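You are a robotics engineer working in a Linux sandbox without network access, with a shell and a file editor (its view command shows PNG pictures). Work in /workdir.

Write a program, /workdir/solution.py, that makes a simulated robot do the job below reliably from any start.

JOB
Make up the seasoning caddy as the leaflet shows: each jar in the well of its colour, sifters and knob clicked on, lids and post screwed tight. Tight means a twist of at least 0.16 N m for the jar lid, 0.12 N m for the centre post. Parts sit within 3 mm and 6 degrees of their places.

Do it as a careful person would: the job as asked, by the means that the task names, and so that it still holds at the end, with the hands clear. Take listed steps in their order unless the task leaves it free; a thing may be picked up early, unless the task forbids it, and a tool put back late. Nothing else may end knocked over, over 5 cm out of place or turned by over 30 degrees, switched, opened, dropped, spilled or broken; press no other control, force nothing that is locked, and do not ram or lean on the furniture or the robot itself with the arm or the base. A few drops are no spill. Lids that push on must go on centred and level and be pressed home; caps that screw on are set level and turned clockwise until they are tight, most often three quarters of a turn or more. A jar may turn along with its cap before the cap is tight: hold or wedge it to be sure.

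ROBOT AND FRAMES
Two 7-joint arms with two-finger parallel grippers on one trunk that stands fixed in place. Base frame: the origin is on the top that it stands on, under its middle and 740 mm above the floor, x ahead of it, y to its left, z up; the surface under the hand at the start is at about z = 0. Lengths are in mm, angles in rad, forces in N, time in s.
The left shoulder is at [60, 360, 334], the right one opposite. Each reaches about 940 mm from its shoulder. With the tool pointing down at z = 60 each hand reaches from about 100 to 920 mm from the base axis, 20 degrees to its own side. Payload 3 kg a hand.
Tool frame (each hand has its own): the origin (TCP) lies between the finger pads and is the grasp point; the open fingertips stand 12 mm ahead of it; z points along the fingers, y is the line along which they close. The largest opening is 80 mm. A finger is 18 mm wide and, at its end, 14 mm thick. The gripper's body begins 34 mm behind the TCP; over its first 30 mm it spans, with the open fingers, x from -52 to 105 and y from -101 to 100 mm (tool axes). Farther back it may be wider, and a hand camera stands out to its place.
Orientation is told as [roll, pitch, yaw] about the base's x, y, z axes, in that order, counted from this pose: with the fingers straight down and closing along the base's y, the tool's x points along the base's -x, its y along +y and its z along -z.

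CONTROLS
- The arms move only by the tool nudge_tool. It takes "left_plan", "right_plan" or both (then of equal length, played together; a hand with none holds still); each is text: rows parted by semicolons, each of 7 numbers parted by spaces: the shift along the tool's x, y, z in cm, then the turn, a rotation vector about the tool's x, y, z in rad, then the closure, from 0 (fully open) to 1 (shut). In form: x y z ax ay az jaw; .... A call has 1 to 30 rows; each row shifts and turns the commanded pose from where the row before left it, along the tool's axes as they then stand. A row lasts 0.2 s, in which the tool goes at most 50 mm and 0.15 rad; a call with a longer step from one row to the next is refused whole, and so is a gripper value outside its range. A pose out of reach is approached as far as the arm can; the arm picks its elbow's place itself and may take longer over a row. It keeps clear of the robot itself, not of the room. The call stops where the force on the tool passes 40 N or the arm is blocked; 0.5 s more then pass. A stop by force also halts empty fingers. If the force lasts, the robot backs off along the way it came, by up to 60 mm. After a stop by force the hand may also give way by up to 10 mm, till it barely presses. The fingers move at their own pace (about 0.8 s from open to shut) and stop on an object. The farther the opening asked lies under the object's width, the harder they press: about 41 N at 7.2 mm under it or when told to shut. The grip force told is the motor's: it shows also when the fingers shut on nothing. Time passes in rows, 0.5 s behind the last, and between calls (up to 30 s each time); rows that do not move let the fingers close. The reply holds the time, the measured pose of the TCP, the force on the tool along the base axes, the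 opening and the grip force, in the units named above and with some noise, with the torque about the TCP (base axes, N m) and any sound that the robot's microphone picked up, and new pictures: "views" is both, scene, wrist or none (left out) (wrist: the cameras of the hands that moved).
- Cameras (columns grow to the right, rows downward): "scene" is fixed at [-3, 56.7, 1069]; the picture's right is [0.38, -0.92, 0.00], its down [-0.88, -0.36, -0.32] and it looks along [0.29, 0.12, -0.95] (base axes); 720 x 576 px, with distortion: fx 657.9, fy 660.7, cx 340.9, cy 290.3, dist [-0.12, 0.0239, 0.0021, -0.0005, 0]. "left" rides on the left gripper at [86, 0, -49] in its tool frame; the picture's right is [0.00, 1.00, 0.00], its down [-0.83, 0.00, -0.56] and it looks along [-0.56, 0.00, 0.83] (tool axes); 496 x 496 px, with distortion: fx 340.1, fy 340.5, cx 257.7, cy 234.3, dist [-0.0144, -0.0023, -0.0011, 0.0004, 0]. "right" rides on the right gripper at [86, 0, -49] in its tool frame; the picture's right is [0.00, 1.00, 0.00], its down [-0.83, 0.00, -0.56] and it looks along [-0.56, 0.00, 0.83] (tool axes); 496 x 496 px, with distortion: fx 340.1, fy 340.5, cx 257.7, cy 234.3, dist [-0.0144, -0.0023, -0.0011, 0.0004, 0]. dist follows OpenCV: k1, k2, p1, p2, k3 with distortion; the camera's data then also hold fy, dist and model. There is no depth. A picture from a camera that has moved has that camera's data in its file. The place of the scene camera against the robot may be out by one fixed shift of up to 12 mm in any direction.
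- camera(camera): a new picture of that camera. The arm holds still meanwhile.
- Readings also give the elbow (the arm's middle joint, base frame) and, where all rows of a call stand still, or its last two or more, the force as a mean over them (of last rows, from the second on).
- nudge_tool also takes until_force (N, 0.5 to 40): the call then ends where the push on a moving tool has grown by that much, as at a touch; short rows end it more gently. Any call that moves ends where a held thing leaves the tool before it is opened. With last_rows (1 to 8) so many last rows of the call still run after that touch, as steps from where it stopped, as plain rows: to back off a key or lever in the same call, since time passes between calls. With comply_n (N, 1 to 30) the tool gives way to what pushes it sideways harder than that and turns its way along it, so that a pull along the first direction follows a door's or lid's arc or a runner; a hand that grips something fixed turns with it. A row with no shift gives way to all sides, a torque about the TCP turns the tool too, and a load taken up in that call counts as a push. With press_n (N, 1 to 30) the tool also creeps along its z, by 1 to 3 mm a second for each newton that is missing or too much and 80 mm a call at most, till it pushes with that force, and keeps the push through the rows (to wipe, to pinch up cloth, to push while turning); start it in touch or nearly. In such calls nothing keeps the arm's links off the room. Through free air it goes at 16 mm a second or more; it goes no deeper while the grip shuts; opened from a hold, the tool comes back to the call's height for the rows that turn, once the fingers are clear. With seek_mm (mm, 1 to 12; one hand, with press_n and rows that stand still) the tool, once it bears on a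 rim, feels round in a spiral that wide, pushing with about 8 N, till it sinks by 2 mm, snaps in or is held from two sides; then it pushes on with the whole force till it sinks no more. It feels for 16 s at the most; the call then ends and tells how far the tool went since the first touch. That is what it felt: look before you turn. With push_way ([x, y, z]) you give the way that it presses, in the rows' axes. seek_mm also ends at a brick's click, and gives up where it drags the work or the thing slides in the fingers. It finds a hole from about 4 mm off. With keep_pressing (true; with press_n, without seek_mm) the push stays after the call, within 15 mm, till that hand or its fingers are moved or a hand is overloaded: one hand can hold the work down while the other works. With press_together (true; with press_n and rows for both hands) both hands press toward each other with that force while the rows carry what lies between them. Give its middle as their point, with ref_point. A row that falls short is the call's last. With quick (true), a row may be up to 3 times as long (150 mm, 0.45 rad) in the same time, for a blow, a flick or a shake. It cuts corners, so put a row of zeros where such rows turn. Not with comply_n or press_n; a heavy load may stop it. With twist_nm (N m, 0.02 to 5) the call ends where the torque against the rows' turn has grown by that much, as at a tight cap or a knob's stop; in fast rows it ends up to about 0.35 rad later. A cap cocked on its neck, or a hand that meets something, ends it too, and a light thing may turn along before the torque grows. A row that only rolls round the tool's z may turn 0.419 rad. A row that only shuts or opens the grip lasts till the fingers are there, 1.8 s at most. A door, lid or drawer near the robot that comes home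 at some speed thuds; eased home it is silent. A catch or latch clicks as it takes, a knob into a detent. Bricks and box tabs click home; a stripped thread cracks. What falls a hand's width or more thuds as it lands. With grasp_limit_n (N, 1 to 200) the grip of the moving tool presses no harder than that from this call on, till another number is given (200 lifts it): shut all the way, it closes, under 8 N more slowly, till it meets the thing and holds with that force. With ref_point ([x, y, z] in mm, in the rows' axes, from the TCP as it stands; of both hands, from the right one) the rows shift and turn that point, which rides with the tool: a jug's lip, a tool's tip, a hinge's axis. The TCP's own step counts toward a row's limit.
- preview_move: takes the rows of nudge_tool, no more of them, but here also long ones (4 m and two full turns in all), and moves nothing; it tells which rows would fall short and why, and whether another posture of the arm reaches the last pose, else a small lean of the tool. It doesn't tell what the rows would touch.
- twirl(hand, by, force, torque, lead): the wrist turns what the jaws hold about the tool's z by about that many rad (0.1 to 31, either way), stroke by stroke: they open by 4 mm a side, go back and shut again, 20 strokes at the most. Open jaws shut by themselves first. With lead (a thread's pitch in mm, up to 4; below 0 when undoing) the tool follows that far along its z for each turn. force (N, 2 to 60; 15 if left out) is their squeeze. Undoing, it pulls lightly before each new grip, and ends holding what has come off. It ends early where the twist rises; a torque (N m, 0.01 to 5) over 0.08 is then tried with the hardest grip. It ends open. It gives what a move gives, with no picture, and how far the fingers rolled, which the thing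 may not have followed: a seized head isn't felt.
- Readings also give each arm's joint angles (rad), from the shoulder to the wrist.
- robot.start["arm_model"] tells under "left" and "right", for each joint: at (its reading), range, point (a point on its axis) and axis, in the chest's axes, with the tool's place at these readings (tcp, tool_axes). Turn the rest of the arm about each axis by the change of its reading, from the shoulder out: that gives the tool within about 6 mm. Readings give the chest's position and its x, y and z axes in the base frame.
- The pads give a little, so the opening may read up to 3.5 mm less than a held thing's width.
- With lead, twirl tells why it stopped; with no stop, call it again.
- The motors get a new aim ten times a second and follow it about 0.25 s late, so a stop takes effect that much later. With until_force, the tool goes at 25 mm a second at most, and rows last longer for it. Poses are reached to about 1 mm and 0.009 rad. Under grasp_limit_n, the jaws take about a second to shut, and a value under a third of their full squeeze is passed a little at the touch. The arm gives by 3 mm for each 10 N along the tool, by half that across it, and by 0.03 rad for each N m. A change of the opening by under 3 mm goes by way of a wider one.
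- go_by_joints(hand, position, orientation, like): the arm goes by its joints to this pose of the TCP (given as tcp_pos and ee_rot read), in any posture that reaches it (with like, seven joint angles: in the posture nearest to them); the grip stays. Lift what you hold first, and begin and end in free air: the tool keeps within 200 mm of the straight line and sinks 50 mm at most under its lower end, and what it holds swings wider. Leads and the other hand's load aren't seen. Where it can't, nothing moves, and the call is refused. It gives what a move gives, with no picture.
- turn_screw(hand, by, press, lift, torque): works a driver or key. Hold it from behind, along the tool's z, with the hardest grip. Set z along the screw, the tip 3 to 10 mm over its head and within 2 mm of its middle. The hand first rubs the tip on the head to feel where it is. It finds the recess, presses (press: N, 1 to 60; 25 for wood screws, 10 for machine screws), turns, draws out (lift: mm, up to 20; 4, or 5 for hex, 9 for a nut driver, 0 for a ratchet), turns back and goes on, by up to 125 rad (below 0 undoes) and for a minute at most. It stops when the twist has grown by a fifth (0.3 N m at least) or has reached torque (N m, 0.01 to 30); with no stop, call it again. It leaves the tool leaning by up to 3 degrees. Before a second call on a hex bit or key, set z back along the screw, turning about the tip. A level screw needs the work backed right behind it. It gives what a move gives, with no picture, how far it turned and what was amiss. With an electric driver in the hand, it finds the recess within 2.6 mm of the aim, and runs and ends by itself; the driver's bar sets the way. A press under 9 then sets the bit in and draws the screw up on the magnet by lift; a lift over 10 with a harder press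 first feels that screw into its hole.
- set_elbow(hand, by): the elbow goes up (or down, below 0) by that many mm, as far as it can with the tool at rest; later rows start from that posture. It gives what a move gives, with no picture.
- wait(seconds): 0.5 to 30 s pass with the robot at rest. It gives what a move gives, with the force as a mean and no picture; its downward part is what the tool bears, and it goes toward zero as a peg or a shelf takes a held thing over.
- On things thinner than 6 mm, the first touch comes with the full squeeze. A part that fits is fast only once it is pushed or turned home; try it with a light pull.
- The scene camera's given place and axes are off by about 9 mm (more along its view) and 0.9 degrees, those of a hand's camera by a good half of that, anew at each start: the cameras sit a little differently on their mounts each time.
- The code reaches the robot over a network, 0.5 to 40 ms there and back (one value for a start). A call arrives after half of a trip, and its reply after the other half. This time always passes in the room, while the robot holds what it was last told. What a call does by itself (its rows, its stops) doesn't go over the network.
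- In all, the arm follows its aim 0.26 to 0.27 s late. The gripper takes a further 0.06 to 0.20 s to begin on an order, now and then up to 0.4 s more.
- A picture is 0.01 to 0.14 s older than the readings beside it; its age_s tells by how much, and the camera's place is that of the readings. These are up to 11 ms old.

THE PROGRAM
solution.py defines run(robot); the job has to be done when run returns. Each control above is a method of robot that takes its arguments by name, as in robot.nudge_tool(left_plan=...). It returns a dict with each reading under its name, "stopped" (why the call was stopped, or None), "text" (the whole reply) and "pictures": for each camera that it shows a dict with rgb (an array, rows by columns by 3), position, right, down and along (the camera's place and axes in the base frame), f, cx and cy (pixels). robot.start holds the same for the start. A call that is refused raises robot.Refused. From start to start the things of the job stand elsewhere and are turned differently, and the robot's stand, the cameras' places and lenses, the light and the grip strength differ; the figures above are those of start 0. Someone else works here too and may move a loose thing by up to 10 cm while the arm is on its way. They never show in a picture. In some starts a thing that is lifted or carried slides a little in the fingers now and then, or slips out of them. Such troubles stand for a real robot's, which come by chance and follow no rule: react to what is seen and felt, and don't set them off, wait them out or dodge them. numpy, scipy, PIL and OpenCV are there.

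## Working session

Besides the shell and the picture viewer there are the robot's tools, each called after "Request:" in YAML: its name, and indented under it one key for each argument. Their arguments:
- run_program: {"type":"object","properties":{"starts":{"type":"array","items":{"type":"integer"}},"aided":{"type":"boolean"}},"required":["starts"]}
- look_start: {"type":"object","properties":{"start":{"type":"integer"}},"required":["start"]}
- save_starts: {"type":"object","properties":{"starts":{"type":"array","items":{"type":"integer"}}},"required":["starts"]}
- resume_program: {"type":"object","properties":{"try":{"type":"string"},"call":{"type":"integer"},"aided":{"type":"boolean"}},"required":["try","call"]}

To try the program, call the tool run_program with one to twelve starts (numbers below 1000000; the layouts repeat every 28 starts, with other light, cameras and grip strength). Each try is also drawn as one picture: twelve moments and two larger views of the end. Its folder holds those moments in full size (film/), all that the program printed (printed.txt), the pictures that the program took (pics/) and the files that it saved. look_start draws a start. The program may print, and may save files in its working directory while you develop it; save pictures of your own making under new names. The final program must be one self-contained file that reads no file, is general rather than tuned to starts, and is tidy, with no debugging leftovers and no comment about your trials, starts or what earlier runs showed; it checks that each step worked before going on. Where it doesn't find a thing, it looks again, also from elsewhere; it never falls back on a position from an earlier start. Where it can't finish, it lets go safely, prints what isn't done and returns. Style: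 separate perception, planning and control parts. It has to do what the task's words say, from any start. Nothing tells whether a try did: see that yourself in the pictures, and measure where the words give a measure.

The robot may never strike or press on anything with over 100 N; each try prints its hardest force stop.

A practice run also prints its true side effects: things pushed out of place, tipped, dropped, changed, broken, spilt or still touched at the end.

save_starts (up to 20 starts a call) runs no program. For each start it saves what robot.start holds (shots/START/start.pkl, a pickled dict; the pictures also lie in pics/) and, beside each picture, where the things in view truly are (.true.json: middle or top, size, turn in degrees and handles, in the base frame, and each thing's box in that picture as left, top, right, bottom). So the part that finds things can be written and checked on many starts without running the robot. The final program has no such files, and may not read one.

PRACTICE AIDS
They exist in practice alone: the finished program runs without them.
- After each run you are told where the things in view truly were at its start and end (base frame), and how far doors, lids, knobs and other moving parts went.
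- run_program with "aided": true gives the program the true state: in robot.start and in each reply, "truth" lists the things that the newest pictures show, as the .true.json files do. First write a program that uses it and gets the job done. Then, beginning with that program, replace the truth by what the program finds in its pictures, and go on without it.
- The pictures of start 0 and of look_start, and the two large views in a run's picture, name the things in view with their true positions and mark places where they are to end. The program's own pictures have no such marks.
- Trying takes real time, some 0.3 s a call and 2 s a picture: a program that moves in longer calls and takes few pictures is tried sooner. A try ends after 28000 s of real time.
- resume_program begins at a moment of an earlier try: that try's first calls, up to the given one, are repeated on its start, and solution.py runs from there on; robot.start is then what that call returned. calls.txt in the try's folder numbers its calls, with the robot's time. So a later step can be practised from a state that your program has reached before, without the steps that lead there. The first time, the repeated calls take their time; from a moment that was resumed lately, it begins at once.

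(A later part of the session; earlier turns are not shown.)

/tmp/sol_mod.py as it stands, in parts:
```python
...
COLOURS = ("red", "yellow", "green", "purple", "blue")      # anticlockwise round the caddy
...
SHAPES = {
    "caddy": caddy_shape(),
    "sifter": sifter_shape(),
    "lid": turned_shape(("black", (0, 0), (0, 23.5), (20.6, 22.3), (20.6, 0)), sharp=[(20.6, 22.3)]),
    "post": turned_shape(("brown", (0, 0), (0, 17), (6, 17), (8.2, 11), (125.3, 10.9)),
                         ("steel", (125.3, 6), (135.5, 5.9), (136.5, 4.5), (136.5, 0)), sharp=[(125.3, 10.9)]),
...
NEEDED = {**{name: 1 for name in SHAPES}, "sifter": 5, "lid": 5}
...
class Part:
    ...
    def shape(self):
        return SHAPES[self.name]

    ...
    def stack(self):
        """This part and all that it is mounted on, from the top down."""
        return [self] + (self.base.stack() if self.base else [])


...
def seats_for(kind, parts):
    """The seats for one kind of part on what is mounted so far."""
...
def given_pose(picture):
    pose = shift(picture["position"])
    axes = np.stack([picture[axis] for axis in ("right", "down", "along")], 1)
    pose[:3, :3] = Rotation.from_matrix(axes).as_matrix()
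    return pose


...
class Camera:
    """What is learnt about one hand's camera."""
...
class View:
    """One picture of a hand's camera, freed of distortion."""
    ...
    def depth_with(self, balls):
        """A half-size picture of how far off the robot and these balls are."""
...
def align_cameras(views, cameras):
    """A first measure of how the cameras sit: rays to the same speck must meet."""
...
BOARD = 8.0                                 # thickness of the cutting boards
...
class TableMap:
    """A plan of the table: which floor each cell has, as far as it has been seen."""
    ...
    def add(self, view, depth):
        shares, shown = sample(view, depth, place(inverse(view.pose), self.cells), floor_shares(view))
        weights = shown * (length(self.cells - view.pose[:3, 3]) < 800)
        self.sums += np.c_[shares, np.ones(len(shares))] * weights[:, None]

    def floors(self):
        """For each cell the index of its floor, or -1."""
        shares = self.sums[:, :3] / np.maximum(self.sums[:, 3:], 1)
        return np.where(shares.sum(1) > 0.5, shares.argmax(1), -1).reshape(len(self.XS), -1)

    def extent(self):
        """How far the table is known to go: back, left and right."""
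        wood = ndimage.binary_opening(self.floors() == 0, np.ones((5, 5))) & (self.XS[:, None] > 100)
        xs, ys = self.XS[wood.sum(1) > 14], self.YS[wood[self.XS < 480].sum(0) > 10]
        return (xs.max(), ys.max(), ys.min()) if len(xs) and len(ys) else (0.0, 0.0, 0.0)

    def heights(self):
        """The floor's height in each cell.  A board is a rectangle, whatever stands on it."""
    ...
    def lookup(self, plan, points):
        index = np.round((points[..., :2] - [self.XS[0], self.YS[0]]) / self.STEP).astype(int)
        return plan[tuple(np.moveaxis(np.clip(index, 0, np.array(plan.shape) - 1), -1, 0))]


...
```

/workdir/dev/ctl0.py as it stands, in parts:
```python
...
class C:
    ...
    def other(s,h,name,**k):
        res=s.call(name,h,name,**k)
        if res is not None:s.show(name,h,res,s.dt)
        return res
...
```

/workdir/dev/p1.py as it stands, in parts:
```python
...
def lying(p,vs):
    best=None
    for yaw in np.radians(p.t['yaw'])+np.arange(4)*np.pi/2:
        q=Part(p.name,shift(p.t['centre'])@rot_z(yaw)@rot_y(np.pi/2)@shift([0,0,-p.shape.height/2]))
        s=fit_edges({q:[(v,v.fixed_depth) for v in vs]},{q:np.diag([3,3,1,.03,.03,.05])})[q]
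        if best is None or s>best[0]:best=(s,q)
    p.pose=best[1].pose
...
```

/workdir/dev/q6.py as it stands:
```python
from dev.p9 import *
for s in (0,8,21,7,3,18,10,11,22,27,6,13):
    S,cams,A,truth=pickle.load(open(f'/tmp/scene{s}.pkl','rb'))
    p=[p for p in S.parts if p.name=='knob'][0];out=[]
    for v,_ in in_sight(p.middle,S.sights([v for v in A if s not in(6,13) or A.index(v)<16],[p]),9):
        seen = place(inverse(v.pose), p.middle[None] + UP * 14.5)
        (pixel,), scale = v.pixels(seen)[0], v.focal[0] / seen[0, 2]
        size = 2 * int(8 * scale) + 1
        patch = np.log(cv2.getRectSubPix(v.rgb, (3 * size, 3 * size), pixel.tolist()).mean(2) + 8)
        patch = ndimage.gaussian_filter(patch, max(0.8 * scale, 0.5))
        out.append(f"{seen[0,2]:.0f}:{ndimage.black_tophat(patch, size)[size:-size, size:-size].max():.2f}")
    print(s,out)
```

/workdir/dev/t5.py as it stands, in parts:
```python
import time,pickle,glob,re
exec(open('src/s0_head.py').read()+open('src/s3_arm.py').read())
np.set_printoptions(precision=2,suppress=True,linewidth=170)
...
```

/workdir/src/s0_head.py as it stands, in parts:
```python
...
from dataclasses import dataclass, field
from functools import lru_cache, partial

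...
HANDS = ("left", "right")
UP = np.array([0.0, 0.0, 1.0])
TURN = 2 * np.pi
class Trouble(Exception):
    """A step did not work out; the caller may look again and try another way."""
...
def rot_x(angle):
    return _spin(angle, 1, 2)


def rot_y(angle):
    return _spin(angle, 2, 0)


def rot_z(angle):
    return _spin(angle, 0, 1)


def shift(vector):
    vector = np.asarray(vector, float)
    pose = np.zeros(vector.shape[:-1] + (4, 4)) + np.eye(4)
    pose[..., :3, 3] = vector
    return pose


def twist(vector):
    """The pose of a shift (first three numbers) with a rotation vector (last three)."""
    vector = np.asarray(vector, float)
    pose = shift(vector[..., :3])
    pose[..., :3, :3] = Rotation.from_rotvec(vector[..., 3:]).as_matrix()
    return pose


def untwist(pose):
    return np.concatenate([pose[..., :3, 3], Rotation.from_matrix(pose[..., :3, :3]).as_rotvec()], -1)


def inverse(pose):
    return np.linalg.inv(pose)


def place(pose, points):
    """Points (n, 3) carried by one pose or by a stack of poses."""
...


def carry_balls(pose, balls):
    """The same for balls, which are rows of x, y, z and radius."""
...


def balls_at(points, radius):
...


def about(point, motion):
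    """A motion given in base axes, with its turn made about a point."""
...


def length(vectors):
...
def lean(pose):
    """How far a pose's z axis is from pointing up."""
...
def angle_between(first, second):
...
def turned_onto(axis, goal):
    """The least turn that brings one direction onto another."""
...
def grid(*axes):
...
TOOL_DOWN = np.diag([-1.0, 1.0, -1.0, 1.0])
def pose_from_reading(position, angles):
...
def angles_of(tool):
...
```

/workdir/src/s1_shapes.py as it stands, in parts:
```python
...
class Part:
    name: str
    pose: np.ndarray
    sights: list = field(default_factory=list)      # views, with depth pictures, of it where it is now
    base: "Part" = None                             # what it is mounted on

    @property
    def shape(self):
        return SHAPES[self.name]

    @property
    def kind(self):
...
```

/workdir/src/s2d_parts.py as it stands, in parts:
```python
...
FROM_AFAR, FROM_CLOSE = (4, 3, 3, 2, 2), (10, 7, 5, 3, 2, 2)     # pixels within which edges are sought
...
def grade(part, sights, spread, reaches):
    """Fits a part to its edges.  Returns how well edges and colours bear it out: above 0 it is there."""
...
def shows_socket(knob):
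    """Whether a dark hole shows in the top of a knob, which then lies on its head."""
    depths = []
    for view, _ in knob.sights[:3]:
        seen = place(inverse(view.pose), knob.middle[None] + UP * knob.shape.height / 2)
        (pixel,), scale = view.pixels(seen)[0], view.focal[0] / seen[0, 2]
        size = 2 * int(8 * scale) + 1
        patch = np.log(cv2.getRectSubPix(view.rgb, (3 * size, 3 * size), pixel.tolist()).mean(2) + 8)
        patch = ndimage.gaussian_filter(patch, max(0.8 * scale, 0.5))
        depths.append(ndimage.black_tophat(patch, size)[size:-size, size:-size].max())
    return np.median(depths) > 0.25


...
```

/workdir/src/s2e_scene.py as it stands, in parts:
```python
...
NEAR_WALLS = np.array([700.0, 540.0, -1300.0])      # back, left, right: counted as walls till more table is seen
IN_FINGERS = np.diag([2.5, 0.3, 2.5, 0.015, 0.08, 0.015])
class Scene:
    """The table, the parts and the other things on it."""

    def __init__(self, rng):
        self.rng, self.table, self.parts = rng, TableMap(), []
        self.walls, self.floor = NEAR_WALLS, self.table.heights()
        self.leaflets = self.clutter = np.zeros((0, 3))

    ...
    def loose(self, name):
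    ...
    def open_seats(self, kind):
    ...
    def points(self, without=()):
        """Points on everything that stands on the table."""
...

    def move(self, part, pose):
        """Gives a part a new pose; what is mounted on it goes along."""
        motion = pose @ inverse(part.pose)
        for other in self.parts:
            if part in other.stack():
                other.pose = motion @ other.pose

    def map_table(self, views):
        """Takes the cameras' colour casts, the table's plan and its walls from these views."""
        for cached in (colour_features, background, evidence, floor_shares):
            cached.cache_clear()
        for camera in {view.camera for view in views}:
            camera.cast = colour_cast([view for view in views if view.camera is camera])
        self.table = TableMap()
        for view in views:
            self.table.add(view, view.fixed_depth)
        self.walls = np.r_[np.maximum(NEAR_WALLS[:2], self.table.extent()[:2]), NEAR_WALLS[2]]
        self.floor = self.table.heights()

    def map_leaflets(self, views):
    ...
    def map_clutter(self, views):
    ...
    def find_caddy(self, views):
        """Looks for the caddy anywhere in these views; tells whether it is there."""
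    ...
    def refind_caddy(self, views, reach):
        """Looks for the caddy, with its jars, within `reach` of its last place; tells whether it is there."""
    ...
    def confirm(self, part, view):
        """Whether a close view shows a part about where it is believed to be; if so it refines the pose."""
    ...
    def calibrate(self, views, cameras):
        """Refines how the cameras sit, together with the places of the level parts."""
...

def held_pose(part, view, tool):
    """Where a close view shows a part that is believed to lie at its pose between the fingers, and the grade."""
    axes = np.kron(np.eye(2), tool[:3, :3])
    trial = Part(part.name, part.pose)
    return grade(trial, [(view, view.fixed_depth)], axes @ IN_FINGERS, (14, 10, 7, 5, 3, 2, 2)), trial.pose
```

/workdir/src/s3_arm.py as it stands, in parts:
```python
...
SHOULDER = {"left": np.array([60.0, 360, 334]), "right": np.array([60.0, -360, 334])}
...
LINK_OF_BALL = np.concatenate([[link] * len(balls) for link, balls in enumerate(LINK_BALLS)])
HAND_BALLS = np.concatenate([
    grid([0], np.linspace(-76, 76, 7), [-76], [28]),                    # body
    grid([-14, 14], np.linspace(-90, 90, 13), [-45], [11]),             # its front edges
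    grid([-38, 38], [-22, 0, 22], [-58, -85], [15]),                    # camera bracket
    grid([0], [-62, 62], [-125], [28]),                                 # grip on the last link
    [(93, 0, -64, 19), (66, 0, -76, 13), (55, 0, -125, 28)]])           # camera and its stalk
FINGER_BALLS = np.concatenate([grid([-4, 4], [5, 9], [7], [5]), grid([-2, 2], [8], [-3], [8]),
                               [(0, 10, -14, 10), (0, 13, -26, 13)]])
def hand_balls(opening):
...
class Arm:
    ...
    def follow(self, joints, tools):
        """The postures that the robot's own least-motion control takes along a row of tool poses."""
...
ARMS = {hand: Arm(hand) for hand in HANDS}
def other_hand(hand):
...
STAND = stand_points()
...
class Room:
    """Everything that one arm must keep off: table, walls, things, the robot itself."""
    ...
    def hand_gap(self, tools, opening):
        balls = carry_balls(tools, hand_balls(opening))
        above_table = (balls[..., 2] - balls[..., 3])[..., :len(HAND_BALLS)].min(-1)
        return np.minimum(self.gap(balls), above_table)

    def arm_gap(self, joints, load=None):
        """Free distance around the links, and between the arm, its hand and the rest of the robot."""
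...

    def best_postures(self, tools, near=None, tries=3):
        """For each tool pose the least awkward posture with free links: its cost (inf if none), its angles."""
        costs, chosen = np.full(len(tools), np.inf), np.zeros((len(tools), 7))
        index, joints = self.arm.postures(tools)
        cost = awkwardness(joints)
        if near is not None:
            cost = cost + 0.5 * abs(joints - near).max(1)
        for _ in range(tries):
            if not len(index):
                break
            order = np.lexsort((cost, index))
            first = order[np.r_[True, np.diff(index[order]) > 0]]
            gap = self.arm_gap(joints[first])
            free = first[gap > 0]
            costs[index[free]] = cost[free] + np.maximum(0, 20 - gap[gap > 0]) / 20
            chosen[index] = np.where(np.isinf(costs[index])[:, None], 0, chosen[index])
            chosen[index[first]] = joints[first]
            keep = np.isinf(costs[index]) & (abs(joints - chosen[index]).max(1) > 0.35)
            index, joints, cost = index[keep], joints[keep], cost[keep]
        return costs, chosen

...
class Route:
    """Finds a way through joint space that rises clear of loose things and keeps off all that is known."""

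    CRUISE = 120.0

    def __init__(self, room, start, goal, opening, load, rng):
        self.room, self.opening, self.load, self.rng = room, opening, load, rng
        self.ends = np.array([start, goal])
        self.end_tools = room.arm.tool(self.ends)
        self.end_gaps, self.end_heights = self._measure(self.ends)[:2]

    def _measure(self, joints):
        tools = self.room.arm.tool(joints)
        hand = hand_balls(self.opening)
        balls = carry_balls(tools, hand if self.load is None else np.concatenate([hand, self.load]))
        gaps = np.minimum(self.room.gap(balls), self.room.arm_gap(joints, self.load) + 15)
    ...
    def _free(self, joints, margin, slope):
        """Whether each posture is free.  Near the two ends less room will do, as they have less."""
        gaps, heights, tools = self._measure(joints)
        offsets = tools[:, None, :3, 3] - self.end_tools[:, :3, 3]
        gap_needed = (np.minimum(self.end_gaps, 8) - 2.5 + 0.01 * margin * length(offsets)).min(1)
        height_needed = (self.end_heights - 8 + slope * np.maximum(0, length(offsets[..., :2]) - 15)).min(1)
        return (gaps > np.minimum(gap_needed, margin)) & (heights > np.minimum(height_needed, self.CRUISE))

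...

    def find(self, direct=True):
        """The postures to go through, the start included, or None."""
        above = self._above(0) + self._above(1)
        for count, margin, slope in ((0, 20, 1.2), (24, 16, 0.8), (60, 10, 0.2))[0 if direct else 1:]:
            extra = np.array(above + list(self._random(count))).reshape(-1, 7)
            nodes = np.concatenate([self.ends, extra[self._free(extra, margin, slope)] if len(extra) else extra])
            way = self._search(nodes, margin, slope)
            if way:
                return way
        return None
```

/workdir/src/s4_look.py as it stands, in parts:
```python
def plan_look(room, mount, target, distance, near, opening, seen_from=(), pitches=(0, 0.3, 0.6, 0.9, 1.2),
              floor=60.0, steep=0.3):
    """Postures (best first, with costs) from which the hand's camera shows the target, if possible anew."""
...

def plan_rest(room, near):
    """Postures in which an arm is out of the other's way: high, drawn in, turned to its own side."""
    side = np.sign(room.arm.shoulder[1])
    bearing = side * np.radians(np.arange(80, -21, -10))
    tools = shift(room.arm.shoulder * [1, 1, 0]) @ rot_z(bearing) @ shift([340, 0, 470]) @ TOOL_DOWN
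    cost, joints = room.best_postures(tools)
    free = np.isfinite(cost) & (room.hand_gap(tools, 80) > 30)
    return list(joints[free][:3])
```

```bash
cd /workdir; sed -i 's/\[size:-size, size:-size\]/[size+size\/\/4:-size-size\/\/4, size+size\/\/4:-size-size\/\/4]/' dev/q6.py; python3 -m dev.q6 | tr -d "'"
python3 - <<'E'
p='src/s2d_parts.py';s=open(p).read()
s=s.replace('''        depths.append(ndimage.black_tophat(patch, size)[size:-size, size:-size].max())
    return np.median(depths) > 0.25''','''        middle = slice(5 * size // 4, -(5 * size // 4))
        depths.append(ndimage.black_tophat(patch, size)[middle, middle].max())
    return np.median(depths) > 0.65''')
open(p,'w').write(s)
E
```

```text
0 [198:1.52, 273:1.76, 301:1.70, 261:0.00, 442:1.37, 442:1.11, 414:1.03, 442:1.69, 440:0.98]
8 [192:0.25, 194:0.10, 210:0.07, 278:0.50, 279:0.18, 330:0.33, 316:0.42, 303:0.39, 323:0.36]
21 [176:0.08, 176:0.06, 189:0.11, 212:0.04, 206:0.10, 245:0.09, 254:0.04, 278:0.37, 426:0.04]
7 [184:0.19, 183:0.26, 198:0.27, 237:0.60, 217:0.10, 237:0.03, 244:0.02, 286:0.56, 274:0.19]
3 [224:0.14, 202:0.04, 263:0.55, 229:0.24, 238:0.53, 238:0.46, 322:0.49, 350:0.38, 441:0.19]
18 [147:0.07, 203:0.19, 227:0.20, 224:0.26, 283:0.06, 424:0.36, 438:0.14, 370:0.43, 438:0.01]
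10 [184:0.13, 188:0.12, 192:0.34, 237:0.10, 439:0.22, 437:0.36, 442:0.01, 632:0.39]
11 [195:0.30, 196:0.51, 187:0.27, 196:0.22, 219:0.31, 277:0.60, 270:0.42, 416:0.27, 440:0.24]
22 [186:0.38, 184:0.09, 179:0.35, 195:0.02, 231:0.08, 290:0.40, 319:0.10, 295:0.49, 337:0.49]
27 [138:0.44, 212:0.31, 349:0.19, 425:0.35, 424:0.06, 427:0.24, 424:0.09, 411:0.00, 547:0.44]
6 [431:0.14, 437:0.27, 430:0.45, 429:0.39, 440:0.10]
13 [222:0.90, 249:0.65, 317:0.67, 435:0.09, 433:0.40, 434:0.29, 436:0.44]
```

```bash
cd /workdir; sed -i 's/np.median(depths) > 0.65/np.median(depths) > 0.7/' src/s2d_parts.py
python3 - <<'E'
p='src/s3_arm.py';s=open(p).read()
s=s.replace("above_table = (balls[..., 2] - balls[..., 3])[..., :len(HAND_BALLS)].min(-1)","above_table = (balls[..., 2] - balls[..., 3])[..., :len(HAND_BALLS)].min(-1) - BOARD")
s=s.replace('''    def best_postures(self''','''    def free_path(self, joints, tools, opening):
        """The postures along a row of tool poses, as far as the arm can follow it without touching anything."""
        path = self.arm.follow(joints, tools)
        if not len(path):
            return path
        free = (self.arm_gap(path) > -3) & (self.hand_gap(tools[:len(path)], opening) > 0)
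        return path[:np.argmin(np.r_[free, False])]

    def best_postures(self''')
s=s.replace('''    CRUISE = 120.0

    def __init__(self, room, start, goal, opening, load, rng):
        self.room, self.opening, self.load, self.rng = room, opening, load, rng
''','''    def __init__(self, room, start, goal, opening, load, cruise, rng):
        self.room, self.opening, self.load, self.cruise, self.rng = room, opening, load, cruise, rng
''').replace("self.CRUISE","self.cruise")
s=s.replace("def find(self, direct=True):","def find(self):").replace("[0 if direct else 1:]","")
open(p,'w').write(s)

p='src/s2e_scene.py';s=open(p).read()
a=s.index('def held_pose')
s=s[:a]+'''def held_pose(name, pose, view, tool):
    """Where a view shows a part that is believed to be held at this pose; both poses are in the tool frame."""
    part, axes = Part(name, tool @ pose), np.kron(np.eye(2), tool[:3, :3])
    grade(part, [(view, view.fixed_depth)], axes @ IN_FINGERS, (14, *FROM_CLOSE))
    return inverse(tool) @ part.pose
'''
s=s.replace("self.walls = np.r_[np.maximum(NEAR_WALLS[:2], self.table.extent()[:2]), NEAR_WALLS[2]]","self.walls = np.r_[np.maximum(self.near_walls[:2], self.table.extent()[:2]), NEAR_WALLS[2]]")
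s=s.replace('''    def __init__(self, rng):
        self.rng, self.table, self.parts = rng, TableMap(), []
        self.walls, self.floor = NEAR_WALLS, self.table.heights()
''','''    def __init__(self, robot_balls, rng):
        self.rng, self.table, self.parts = rng, TableMap(), []
        taken = (robot_balls[:, :2] + robot_balls[:, 3:]).max(0) + 20
        self.walls = self.near_walls = np.r_[np.maximum(NEAR_WALLS[:2], taken), NEAR_WALLS[2]]
        self.floor = self.table.heights()
''')
s=s.replace('''    def move(self, part, pose):''','''    def free_spots(self, without=()):
        """Middles of level, empty patches of the table, and how far the nearest thing is from each."""
        (back, left, right), cells, patch = self.table.extent(), self.table.cells[:, :2], np.ones((11, 11))
        seen = ndimage.binary_erosion(ndimage.binary_closing(self.table.floors() >= 0, patch), patch)
        level = ndimage.minimum_filter(self.floor, 11) == ndimage.maximum_filter(self.floor, 11)
        inside = ((cells > [100, right + 100]) & (cells < [back - 130, left - 130])).all(1)
        spots = np.c_[cells, self.floor.ravel()][(seen & level).ravel() & inside]
        return spots, cKDTree(np.r_[self.points(without), STAND][:, :2]).query(spots[:, :2])[0]

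    def move(self, part, pose):''')
open(p,'w').write(s)
E
cat > src/s4b_plan.py <<'E'


# ======================================================================================================
# Planning: grasps, and which part goes where next
# ======================================================================================================

WIDTH = {"jar": 43.6, "sifter": 38.0, "lid": 46.0, "post": 21.3, "knob": 37.2}          # between the pads
GRASP_HEIGHT = {"jar": 70.0, "sifter": 13.0, "lid": 15.0, "post": 112.0, "knob": 19.0}  # of the TCP over the foot
OPENING = {kind: width + 15 for kind, width in WIDTH.items()}
APPROACH, HOVER = 55.0, 42.0                # the hand comes from so far along its fingers; a load from so high
UPRIGHT_REACH = (312.0, 755.0)              # from a shoulder's axis, where the hand works well pointing down
SLIGHT_TILTS = (0, 0.2, -0.2, 0.4, -0.4)
WIDE_TILTS = (*SLIGHT_TILTS, 0.6, -0.6, 0.8, -0.8, 1.0, -1.0)
ACROSS_TILTS = tuple(sign * (np.pi / 2 + tilt) for sign in (1, -1) for tilt in (0, 0.35, -0.35, 0.7, -0.7))


def grasps_of(name, tilts, by_foot=False):
    """Tool poses in a part's frame that hold it across its y axis."""
    flip = shift(UP * SHAPES[name].height) @ rot_y(np.pi) if by_foot else np.eye(4)
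    return flip @ shift(UP * GRASP_HEIGHT[name.split()[-1]]) @ rot_y(np.array(tilts, float)) @ TOOL_DOWN


def fingertips(tools, opening):
    return place(tools, grid([-9, 9], np.array([-12, 0, 0, 12]) + np.array([-1, -1, 1, 1]) * opening / 2, [12]))


def clear_of_floor(tools, part):
    """Tool poses lifted until the open fingertips stay above what the part lies on."""
    lowest = fingertips(tools, OPENING[part.kind])[..., 2].min(-1)
    return shift(np.maximum(0, max(part.cloud()[:, 2].min(), 0) + 1 - lowest)[..., None] * UP) @ tools


def straight(tool, offset, steps=4):
    """Tool poses along a shift given in base axes."""
    return shift(np.linspace(0, 1, steps + 1)[1:, None] * offset) @ tool


def beyond_reach(points, hands=HANDS):
    """By how much places lie outside the ring in which one of the hands works pointing down."""
    radii = np.array([length(points[..., :2] - SHOULDER[hand][:2]) for hand in hands])
    return np.maximum(0, np.maximum(UPRIGHT_REACH[0] - radii, radii - UPRIGHT_REACH[1])).min(0)


@dataclass(eq=False)
class Hold:
    """One hand at a part that rests somewhere."""
    hand: str
    grasp_index: int
    pose: np.ndarray            # the part's, turned by its symmetry to suit the grasp
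    tool: np.ndarray
    joints: np.ndarray
    approach: np.ndarray        # the posture drawn back along the fingers
    hover: np.ndarray           # the posture lifted straight up
    cost: float


@dataclass(eq=False)
class Move:
    """A part to pick up, and where it is to go: a seat, a spot on the table, or the other hand."""
    part: Part
    pick: Hold
    put: Hold = None
    seat: Seat = None

    @property
    def cost(self):
        return self.pick.cost + (self.put.cost + 0.2 * abs(self.pick.joints - self.put.joints).max() if self.put else 0)


def cheapest(options):
    return min(options, key=lambda option: option.cost, default=None)


def paired(part, picks, puts, seat=None):
    return [Move(part, pick, put, seat) for pick in picks for put in puts if pick.grasp_index == put.grasp_index]


class Planner:
    """Chooses holds and moves for one arm at a time; the other one waits in its rest posture."""

    def __init__(self, scene, joints_of):
        self.scene, self.joints_of = scene, joints_of
        self.rest = dict.fromkeys(HANDS)

    def room(self, hand, without=(), other_joints=None):
        other_joints = self.rest[other_hand(hand)] if other_joints is None else other_joints
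        return Room(hand, self.scene.points(without), self.scene.walls, other_joints)

    def holds(self, hand, part, grasps, without, near=None, each=2):
        """The best ways, `each` for every grasp, in which a hand can be at a part and come away from it."""
        room, opening, count = self.room(hand, without), OPENING[part.kind], 4 if part.shape.square else 24
        level_y = 0 if part.shape.square else np.arctan2(part.pose[2, 1], part.pose[2, 0])
        poses = np.repeat(part.pose @ rot_z(level_y + np.arange(count) * TURN / count), len(grasps), 0)
        indices = np.tile(np.arange(len(grasps)), count)
        tools = clear_of_floor(poses @ grasps[indices], part)
        lift = tools[:, 2, 3] - (poses @ grasps[indices])[:, 2, 3]
        gaps = room.hand_gap(tools[:, None] @ shift(-UP * np.linspace(0, APPROACH, 4)[:, None]), opening).min(1)
        tips = fingertips(tools, opening)
        on_board = (tips[..., 2] < self.scene.table.lookup(ndimage.maximum_filter(self.scene.floor, 3), tips)).mean(1)
        usable = np.flatnonzero((gaps > 1.5) & (lift < (4.5 if part.kind == "sifter" else 8)) & (tools[:, 2, 2] < -0.4))
        costs, postures = room.best_postures(tools[usable], near)
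        costs += (np.maximum(0, 14 - gaps) / 4 + 6 * on_board + lift / 4 + 5 * (1 + tools[:, 2, 2])
                  + 8 * abs(tools[:, 2, 1]))[usable]
        found = []
        for cost, joints, i in sorted(zip(costs, postures, usable), key=lambda option: option[0]):
            if np.isfinite(cost) and sum(hold.grasp_index == indices[i] for hold in found) < each:
                paths = [room.free_path(joints, straight(tools[i], offset), opening)
                         for offset in (-APPROACH * tools[i, :3, 2], HOVER * UP)]
                if all(len(path) == 4 for path in paths):
                    found.append(Hold(hand, indices[i], poses[i], tools[i], joints, paths[0][-1], paths[1][-1], cost))
        return found

    def picks(self, hand, part, grasps, each=2):
        without = [other for other in self.scene.parts if part in other.stack()]
        return self.holds(hand, part, grasps, without, self.joints_of(hand), each)

    def seat_holds(self, hand, seat, grasps=None):
        """Holds at a seat.  Only a jar is put in by a tilted hand."""
        if grasps is None:
            grasps = grasps_of(seat.name, SLIGHT_TILTS if seat.name.endswith("jar") else [0])
        return self.holds(hand, Part(seat.name, seat.pose), grasps, seat.base.stack()[:-1], each=4)

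    def direct_move(self, puts):
        """The best move of a level part straight to its seat; `puts` maps a hand and a seat to its holds."""
        moves, picks = [], {}
        for (hand, seat), holds in puts.items():
            grasps = grasps_of(seat.name, SLIGHT_TILTS if seat.name.endswith("jar") else [0])
            for part in (part for part in self.scene.loose(seat.name) if part.stands):
                if (hand, part) not in picks:
                    picks[hand, part] = self.picks(hand, part, grasps, each=3)
                moves += paired(part, picks[hand, part], holds, seat)
        return cheapest(moves)

    def spots(self, part, hand, next_hands, room_needed):
        """Free spots, the handiest first, where one hand may leave a part for one of the next hands."""
        spots, room = self.scene.free_spots([part])
        cost = (beyond_reach(spots, [hand]) / 60 - np.minimum(room, 110) / 40 + length(spots - part.middle) / 500
                + np.maximum(0, 290 - length(spots - self.scene.caddy.middle)) / 50)
        radii = np.array([length(spots[:, :2] - SHOULDER[next_hand][:2]) for next_hand in next_hands])
        usable = (room > room_needed) & ((radii > UPRIGHT_REACH[0] + 25) & (radii < UPRIGHT_REACH[1] - 20)).any(0)
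        chosen = []
        for spot in spots[usable][np.argsort(cost[usable])]:
            if len(chosen) < 8 and all(length(spot - other) > 70 for other in chosen):
                chosen.append(spot)
        return chosen

    def table_holds(self, hand, part, grasps, next_hands, lying=False):
        """Holds that leave a part on a free spot of the table, standing or lying."""
        found = []
        for rank, spot in enumerate(self.spots(part, hand, next_hands, 95 if lying else 56)):
            poses = [shift(spot)]
            if lying:
                laid = shift(UP * part.shape.half_width) @ rot_y(np.pi / 2) @ shift(-UP * part.shape.height / 2)
                poses = shift(spot) @ rot_z(np.arange(8) * TURN / 8) @ laid
            for pose in poses:
                there = Part(part.name, pose)
                if not lying or any(self.holds(h, there, grasps_of(part.name, WIDE_TILTS), [part]) for h in next_hands):
                    found += self.holds(hand, there, grasps, [part])
            if found and (rank or lying):
                break
        return found

    def relocation(self, part, next_hands):
        """A move that brings an ill-placed part nearer to standing where one of the next hands can take it."""
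        if part.pose[2, 2] < -0.5:
            grasps = grasps_of(part.name, WIDE_TILTS, by_foot=True)
            return cheapest([Move(part, pick) for hand in HANDS for pick in self.picks(hand, part, grasps)])
        for tilts in [WIDE_TILTS] + [ACROSS_TILTS] * (part.kind in ("jar", "post") and not part.stands):
            grasps, moves = grasps_of(part.name, tilts), []
            for hand in HANDS:
                picks = self.picks(hand, part, grasps)
                used = sorted({pick.grasp_index for pick in picks})
                puts = self.table_holds(hand, part, grasps[used], next_hands, tilts is ACROSS_TILTS) if used else []
                for put in puts:
                    put.grasp_index = used[put.grasp_index]
                moves += paired(part, picks, puts)
            if moves:
                return cheapest(moves)
        return None

    def handover(self, giver, name, grasp):
        """Where the other hand can take a part that is held by its foot: the giver's posture and the taker's hold."""
        taker, opening = other_hand(giver), OPENING[name.split()[-1]]
        x, y, z, yaw, roll = grid([330, 420, 510], [-80, 0, 80], [400, 470], [-0.6, 0, 0.6], np.arange(8) * TURN / 8).T
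        poses = shift(np.c_[x, y, z]) @ rot_z(yaw) @ rot_x(np.sign(SHOULDER[giver][1]) * np.pi / 2) @ rot_z(roll)
        tools = {giver: poses @ grasp, taker: poses @ rot_z(np.pi / 2) @ grasps_of(name, [0])}
        rooms = {hand: Room(hand, self.scene.points(), self.scene.walls, None) for hand in HANDS}
        costs, joints = zip(*[rooms[hand].best_postures(tools[hand]) for hand in (giver, taker)])
        for i in np.argsort(sum(costs))[:40]:
            path = rooms[taker].free_path(joints[1][i], straight(tools[taker][i], -90 * tools[taker][i, :3, 2]), opening)
            if np.isfinite(sum(costs)[i]) and len(path) == 4 and self.room(taker, (), joints[0][i]).arm_gap(path[-1]) > 0:
                return joints[0][i], path[-1]
        raise Trouble(f"the hands cannot meet to turn the {name} over")

    def free_turn(self, hand, seat, way, most):
        """How far the hand can turn about a seat's axis from where it is, clockwise if `way` is -1."""
        room, joints = self.room(hand, seat.base.stack()[:-1]), self.joints_of(hand)
        tools = about(seat.pose[:3, 3], rot_z(way * np.arange(0.1, most + 0.15, 0.1))) @ room.arm.tool(joints)
        return max(0.1 * len(room.free_path(joints, tools, OPENING[seat.name])) - 0.1, 0)

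    def caddy_shifts(self):
        """Straight shifts of the caddy through free room that bring its middle within reach, and no shift."""
        scene, centre = self.scene, self.scene.caddy.pose[:2, 3]
        things = np.r_[scene.points([part for part in scene.parts if scene.caddy in part.stack()]), STAND]
        tree = cKDTree(np.r_[things[things[:, 2] < 120], scene.table.cells[scene.floor.ravel() > 0]][:, :2])
        shifts = grid(np.arange(-120, 121, 8), np.arange(-120, 121, 8))
        gaps = tree.query(centre + np.linspace(0, 1, 6)[:, None, None] * shifts)[0] - scene.caddy.shape.half_width
        free = gaps.min(0) > min(gaps[0, 0] - 1, 8)
        cost = beyond_reach(centre + shifts) + length(shifts) / 5 + np.maximum(0, 20 - gaps[-1]) / 2
        return [np.zeros(3)] + [np.r_[offset, 0] for offset in shifts[free][np.argsort(cost[free])[:7:3]]]

    def caddy_move(self, seats):
        """A way to turn and shift the caddy, by a jar without a lid, so that more of these seats come in reach.

        Returns the jar, the hold on it and the motions (base frame) to go through, or None.
        """
        caddy, places = self.scene.caddy, np.array([seat.pose[:3, 3] for seat in seats])
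        places = np.r_[places, [caddy.pose[:3, 3]] * 2]
        carried = [part for part in self.scene.parts if caddy in part.stack()]
        lidded = [part.stack()[-2] for part in carried if part.kind == "lid"]

        def worth(motions):
            beyond = beyond_reach(place(motions, places))
            return (beyond == 0).sum(-1) - np.minimum(beyond, 150).sum(-1) / 400

        ways = []
        for offset, way in product(self.caddy_shifts(), (1, -1)):
            turns = about(caddy.pose[:3, 3] + offset, rot_z(way * np.arange(0.1, 3.5, 0.1))) @ shift(offset)
            motions = np.concatenate([straight(np.eye(4), offset, int(length(offset) / 10) + 1), turns])
            ways.append((motions, worth(motions) - np.arange(len(motions)) / 100))
        best, options = worth(np.eye(4)) + 0.3, None
        for hand, jar in product(HANDS, [part for part in carried if part.kind == "jar" and part not in lidded]):
            room = self.room(hand, carried)
            for hold, (motions, values) in product(self.picks(hand, jar, grasps_of(jar.name, SLIGHT_TILTS), 4), ways):
                values = values - hold.cost / 20
                if values.max() > best:
                    path = room.free_path(hold.joints, motions[:values.argmax() + 1] @ hold.tool, OPENING["jar"])
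                    for end in np.argsort(-values[:len(path)])[:4]:
                        tool = motions[end] @ hold.tool
                        away = room.free_path(path[end], straight(tool, -APPROACH * tool[:3, 2]), OPENING["jar"])
                        if values[end] > best and len(away) == 4:
                            best, options = values[end], (jar, hold, motions[:end + 1])
        return options
E
git init -q . 2>/dev/null; mv src/s4_look.py src/s4a_look.py; sed -i 's/^from functools import lru_cache, partial/from functools import lru_cache, partial\nfrom itertools import product/' src/s0_head.py
cat > src/s5_rig.py <<'E'


# ======================================================================================================
# Control: the robot's calls
# ======================================================================================================

class Rig:
    """The robot's controls, with its latest readings."""

    def __init__(self, robot):
        self.robot, self.state = robot, robot.start
        self.jaw = {hand: min(max(1 - self.opening(hand) / 80, 0), 1) for hand in HANDS}
        self.sounds = []

    def tool(self, hand):
        return pose_from_reading(self.state[hand + "_tcp_pos"], self.state[hand + "_ee_rot"])

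    def joints(self, hand):
        return np.array(self.state[hand + "_joint angles"])

    def opening(self, hand):
        return self.state[hand + "_opening"]

    def grips(self, hand, kind):
        """Whether the shut fingers are as far apart as a part of this kind is wide."""
        return self.jaw[hand] == 1 and abs(self.opening(hand) - WIDTH[kind]) < 3.5

    def balls(self, hand):
        """Balls that fill an arm, its hand and its fingers."""
        return np.concatenate([ARMS[hand].balls(self.joints(hand))[0],
                               carry_balls(self.tool(hand), hand_balls(self.opening(hand)))])

    def _call(self, control, **arguments):
        try:
            reply = getattr(self.robot, control)(**arguments)
        except self.robot.Refused as refusal:
            raise Trouble(f"{control} was refused: {refusal}") from None
        if "left_tcp_pos" in reply:
            self.state = reply
        if reply.get("heard"):
            self.sounds.append(str(reply["heard"]))
        return reply

    def picture(self, hand):
        return self._call("camera", camera=hand)["pictures"][hand]

    def wait(self):
        self._call("wait", seconds=1.0)

    def glide(self, hand, joints, tool=None):
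        """Goes by the joints to a posture, or to a tool pose in the posture nearest to it."""
        tool = ARMS[hand].tool(joints) if tool is None else tool
        reply = self._call("go_by_joints", hand=hand, position=tool[:3, 3].tolist(),
                           orientation=angles_of(tool).tolist(), like=np.asarray(joints).tolist())
        if reply["stopped"] or length(self.tool(hand)[:3, 3] - tool[:3, 3]) > 6:
            raise Trouble(f"the {hand} arm did not arrive: {reply['stopped']}")

    def travel(self, hand, way):
        """Goes through a row of postures, in legs short enough to be taken straight."""
        for first, second in zip(way, way[1:]):
            legs = int(abs(second - first)[:6].max() / 1.1) + 1
            for joints in np.linspace(first, second, legs + 1)[1:]:
                self.glide(hand, joints)

    def nudge(self, hand, steps, **options):
        """Plays steps (poses relative to the tool), in as few calls as may be; tells whether one was stopped."""
        rows = [" ".join(f"{number:.5f}" for number in (*(untwist(step) / [10, 10, 10, 1, 1, 1]), self.jaw[hand]))
                for step in steps]
        for first in range(0, len(rows), 30):
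            reply = self._call("nudge_tool", **{hand + "_plan": "; ".join(rows[first:first + 30])}, **options)
            if reply["stopped"]:
                return True
        return False

    def sweep(self, hand, legs, **options):
        """Goes straight from pose to pose; each comes with its pace in mm per row."""
        here, steps = self.tool(hand), []
        for goal, pace in legs:
            change = untwist(inverse(here) @ goal)
            rows = int(max(length(change[:3]) / pace, length(change[3:]) / min(pace / 100, 0.14))) + 1
            between = twist(np.linspace(0, 1, rows + 1)[:, None] * change)
            here, steps = goal, steps + list(inverse(between[:-1]) @ between[1:])
        return self.nudge(hand, steps, **options)

    def slide(self, hand, offset, pace=12.0, **options):
        """Shifts the tool by an offset given in base axes."""
        return self.sweep(hand, [(shift(offset) @ self.tool(hand), pace)], **options)

    def turn(self, hand, centre, angle, pace, **options):
        """Turns the tool about the upright line through a point, by `pace` rad per row."""
        rows, tool = int(np.ceil(abs(angle) / pace - 1e-6)), self.tool(hand)
        return self.nudge(hand, [inverse(tool) @ about(centre, rot_z(angle / rows)) @ tool] * rows, **options)

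    def set_opening(self, hand, opening):
        jaw = min(max(1 - opening / 80, 0), 1)
        if jaw != self.jaw[hand] or opening and abs(self.opening(hand) - opening) > 3:
            self.jaw[hand] = jaw
            self.nudge(hand, [np.eye(4)])
E
cat > src/s6_skills.py <<'E'


# ======================================================================================================
# Control: travelling and looking
# ======================================================================================================

CRUISE, BLIND_CRUISE = 120.0, 300.0         # how high the hand and its load travel, after and before the survey
SEARCH_ORDER = [colour + " jar" for colour in COLOURS] + ["post", "knob", "lid", "sifter"]


@dataclass(eq=False)
class Load:
    """A part in a hand; poses are in the tool frame."""
    hand: str
    part: Part
    pose: np.ndarray
    looks_like: np.ndarray      # its pose as the hand's camera made it out

    def balls(self):
        return carry_balls(self.pose, self.part.shape.balls)


class Scout:
    """Moves the arms through the room, one at a time, and finds things with their cameras."""

    def __init__(self, robot):
        self.rig, self.rng = Rig(robot), np.random.default_rng(0)
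        self.scene = Scene(np.concatenate([self.rig.balls(hand) for hand in HANDS]), self.rng)
        self.planner = Planner(self.scene, self.rig.joints)
        pictures = robot.start["pictures"]
        self.cameras = {hand: Camera(inverse(self.rig.tool(hand)) @ given_pose(pictures[hand])) for hand in HANDS}
        self.survey_views = [self.view(hand, pictures[hand]) for hand in HANDS]
        self.cruise, self.parked, self.load = BLIND_CRUISE, set(), None

    def view(self, hand, picture=None):
        """A picture of a hand's camera, with what the robot itself and the leaflets hide in it."""
        view = View(picture or self.rig.picture(hand), self.cameras[hand])
        fingers = self.rig.balls(hand)[-2 * len(FINGER_BALLS):] + [0, 0, 0, 2]
        links = ARMS[hand].balls(self.rig.joints(hand))[0][LINK_OF_BALL < 4]
        view.fixed_depth = view.depth_with(np.concatenate([
            fingers, links, self.rig.balls(other_hand(hand)), balls_at(STAND[::3], 10),
            balls_at(self.scene.leaflets, 8)]))
        return view

    def travel(self, hand, goals):
        """Takes an arm to the first of these postures that it finds a way to."""
        self.parked.discard(hand)
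        load = self.load if self.load and self.load.hand == hand else None
        room = self.planner.room(hand, other_joints=self.rig.joints(other_hand(hand)))
        trouble = Trouble(f"there is no way for the {hand} arm")
        for goal in goals:
            way = Route(room, self.rig.joints(hand), goal, self.rig.opening(hand), load and load.balls(),
                        self.cruise, self.rng).find()
            try:
                if way:
                    return self.rig.travel(hand, way)
            except Trouble as failure:
                trouble = failure
                if load and not self.rig.grips(hand, load.part.kind):
                    break
        raise trouble

    def park(self, hand):
        if hand not in self.parked:
            self.travel(hand, plan_rest(Room(hand, self.scene.points(), self.scene.walls, None)))
            self.parked.add(hand)
            self.planner.rest[hand] = self.rig.joints(hand)

    def go(self, hand, goals):
        self.park(other_hand(hand))
        self.travel(hand, goals)

    def look(self, target, distances, hands=HANDS, unlike=(), **manner):
        """A view of a place from the first distance that allows one, unlike the given views; or None."""
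        eyes = [view.pose[:3, 3] for view in unlike]
        for distance in distances:
            plans = {hand: plan_look(self.planner.room(hand), self.cameras[hand].mount, np.asarray(target, float),
                                     distance, self.rig.joints(hand), self.rig.opening(hand), eyes, **manner)
                     for hand in hands}
            for hand in sorted(filter(plans.get, hands), key=lambda h: plans[h][0][0] + (h in self.parked)):
                try:
                    self.go(hand, [joints for _, joints in plans[hand]])
                    return self.view(hand)
                except Trouble:
                    continue
        return None

    def look_around(self, target, distances, count, hands=HANDS):
        """Views of a place from several sides."""
        views = []
        for _ in range(count):
            views += filter(None, [self.look(target, distances, hands, views)])
        return views

    def scan(self, rows, distance, first_y):
        """Views of the whole table from above; each hand works outwards as far as it sees the table go on."""
        views = []
        for hand, side in zip(HANDS, (1, -1)):
            for step in range(5):
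                y = first_y + side * 250 * (step + (side > 0))
                _, left, right = self.scene.table.extent()
                if step and not right + 100 < y < left - 30:
                    break
                for x in rows[::(-1) ** step]:
                    views += filter(None, [self.look([x, y, 0], [distance], [hand], floor=self.cruise, steep=2.5)])
                self.scene.map_table(self.survey_views + views)
        self.survey_views += views
        return views

    def survey(self):
        """Maps the table, finds the parts and learns how the cameras sit."""
        for hand, side in (("right", -1), ("left", 1)):
            self.park(other_hand(hand))
            tools = shift([360, side * 330, 430]) @ rot_z(side * np.array([1.2, 1.0, 1.4])) @ TOOL_DOWN
            costs, postures = self.planner.room(hand).best_postures(tools)
            self.go(hand, postures[np.isfinite(costs)])
            self.survey_views.append(self.view(hand))
            self.scene.map_table(self.survey_views)
        self.scan((450, 170), 470, 0)
        views = self.survey_views
        align_cameras(views, list(self.cameras.values()))
        self.scene.map_table(views)
        self.scene.map_leaflets(views)
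        if not self.scene.find_caddy(views) and not self.scene.find_caddy(self.scan((310,), 400, -125)):
            raise Trouble("the caddy is nowhere to be seen")
        for name in SEARCH_ORDER:
            self.scene.find(name, views)
        self.scene.map_clutter(views)
        self.cruise = CRUISE
        self.parked.clear()
        close = [view for hand in HANDS[::-1] for view in self.look_around(self.scene.caddy.middle, (220, 300, 400), 3, [hand])]
        self.scene.calibrate(views + close, list(self.cameras.values()))
        self.park("right")

    def search(self, name, around):
        """Looks for a lacking part near a place, from more and more sides, then all over the table."""
        if around is not None:
            views = []
            for distances in ((280, 360), (280, 360), (340, 420), (420, 500)):
                views += filter(None, [self.look([*around[:2], 20], distances, unlike=views)])
                if len(views) > 1 and self.scene.find(name, views, around, 60 * len(views)):
                    return
        for rows, first_y in (((330, 90), -125), ((540, 250), -60)):
            if self.scene.find(name, self.scan(rows, 400, first_y)):
                return
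        raise Trouble(f"a {name} is nowhere to be seen")

    def find_caddy_again(self, reach):
        for distances in ((260, 340, 420), (400, 480)):
            views = self.look_around(self.scene.caddy.middle, distances, 2)
            if views and self.scene.refind_caddy(views, reach):
                return
        raise Trouble("the caddy is not where it was")


# ======================================================================================================
# Control: handling the parts
# ======================================================================================================

# How far above its final place a part meets what it goes on, where it comes to rest, and the push (N) it gets.
FITTING = {"jar": (18.0, 0.0, 6), "sifter": (6.5, 0.0, 14), "lid": (18.6, 5.0, 5), "post": (12.0, 3.0, 5),
           "knob": (11.0, 0.0, 16)}
# The twist (N m) that it is given, and the least and the most turn (rad) in which it comes tight.
THREADS = {"lid": (0.24, 3.0, 20.0), "post": (0.19, 6.0, 40.0)}


class Missing(Trouble):
    """A part is not where it was believed to be."""

    def __init__(self, part):
        super().__init__(f"the {part.name} is not where it was")
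        self.part = part


class Fitter(Scout):
    """Picks parts up and fits them."""

    def reach_for(self, part, hold):
        """Brings the open fingers round a part; returns its pose, turned to suit the grasp."""
        hand, before, stood = hold.hand, part.pose, part.stands
        self.go(hand, [hold.approach])
        self.rig.set_opening(hand, OPENING[part.kind])
        if not self.scene.confirm(part, self.view(hand)):
            raise Missing(part)
        motion = part.pose @ inverse(before)
        tool = clear_of_floor(motion @ hold.tool, part)
        if angle_between(tool, hold.tool) > 0.13 or length((tool - hold.tool)[:3, 3]) > 12 or stood > part.stands:
            raise Trouble(f"the {part.name} lies otherwise than it seemed from afar")
        legs = [(tool @ shift(-UP * back), pace) for back, pace in ((APPROACH - 8, 4), (6, 5), (0, 2))]
        if self.rig.sweep(hand, legs, until_force=5):
            short = length((self.rig.tool(hand) - tool)[:3, 3])
            self.rig.slide(hand, -tool[:3, 2] * (1 if short < 3 else APPROACH - short))
            if short >= 3:
                part.sights = []
                raise Trouble(f"the fingers met something on their way to the {part.name}")
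        return motion @ hold.pose

    def grip(self, hand, part):
        self.rig.set_opening(hand, 0)
        if not self.rig.grips(hand, part.kind):
            self.let_go(hand, part.kind)
            raise Missing(part)

    def let_go(self, hand, kind):
        self.rig.set_opening(hand, OPENING[kind])
        self.rig.slide(hand, -APPROACH * self.rig.tool(hand)[:3, 2])

    def take_up(self, hand, part, pose):
        """Notes a gripped part as the load: the pads have squared it up and centred it between them."""
        tool = self.rig.tool(hand)
        pose = inverse(tool) @ pose
        pose = turned_onto(pose[:3, 1], np.array([0, 1, 0])) @ pose
        pose[1, 3] = 0
        self.load = Load(hand, part, pose, held_pose(part.name, pose, self.view(hand), tool))

    def pick(self, part, hold):
        pose = self.reach_for(part, hold)
        self.grip(hold.hand, part)
        self.scene.parts.remove(part)
        self.take_up(hold.hand, part, pose)
        self.rig.slide(hold.hand, HOVER * UP)
        self.check_load()

    def check_load(self):
        if not self.rig.grips(self.load.hand, self.load.part.kind):
            raise Trouble(f"the {self.load.part.name} slipped out of the fingers")

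    def view_past_load(self):
        """A view from the loaded hand; it also shows whether the load has slid in the fingers."""
        load = self.load
        self.check_load()
        view, tool = self.view(load.hand), self.rig.tool(load.hand)
        seen = held_pose(load.part.name, load.looks_like, view, tool)
        slide = seen @ inverse(load.looks_like)
        cloud = place(load.pose, load.part.shape.cloud)
        if length(place(slide, cloud) - cloud).max() > 1.5:
            load.pose, load.looks_like = slide @ load.pose, seen
        view.fixed_depth = view.depth_with(carry_balls(tool, load.balls()))
        return view

    def lower(self, pose, entry, beyond, force):
        """Lowers the load to a pose, gently from `entry` above it on; returns how far above it was stopped."""
        hand, tool = self.load.hand, pose @ inverse(self.load.pose)
        start = shift(UP * (entry + 6)) @ tool
        for _ in range(2):
            if length((self.rig.tool(hand) - start)[:3, 3]) > 0.6:
                self.rig.glide(hand, self.rig.joints(hand), start)
        self.rig.sweep(hand, [(shift(-UP * beyond) @ tool, max(1.2, (entry + 7 + beyond) / 20))], until_force=force)
        self.check_load()
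        return self.rig.tool(hand)[2, 3] - tool[2, 3]

    def leave_load(self, pose, base=None):
        hand, part, self.load = self.load.hand, self.load.part, None
        part.pose, part.base, part.sights = pose, base, []
        self.scene.parts.append(part)
        self.let_go(hand, part.kind)

    def set_down(self, hold=None):
        """Stands the load on a free spot of the table."""
        load = self.load
        hold = hold or cheapest(self.planner.table_holds(load.hand, load.part, inverse(load.pose)[None], HANDS))
        if not hold:
            raise Trouble(f"there is no room to put the {load.part.name} down")
        self.go(load.hand, [hold.hover])
        self.view_past_load()
        if self.lower(hold.pose, 4, 12, 4) > 7:
            self.rig.slide(load.hand, HOVER * UP)
            self.scene.clutter = np.r_[self.scene.clutter, place(hold.pose, grid([-20, 20], [-20, 20], [10]))]
            raise Trouble(f"something lies where the {load.part.name} was to be put down")
        self.leave_load(hold.pose)

    def turn_over(self):
        """Hands a load that is held by its foot over to the other hand."""
        load = self.load
        giver, taker, part = load.hand, other_hand(load.hand), load.part
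        giving, taking = self.planner.handover(giver, part.name, inverse(load.pose))
        self.go(giver, [giving])
        self.rig.set_opening(taker, OPENING[part.kind])
        self.travel(taker, [taking])
        self.view_past_load()
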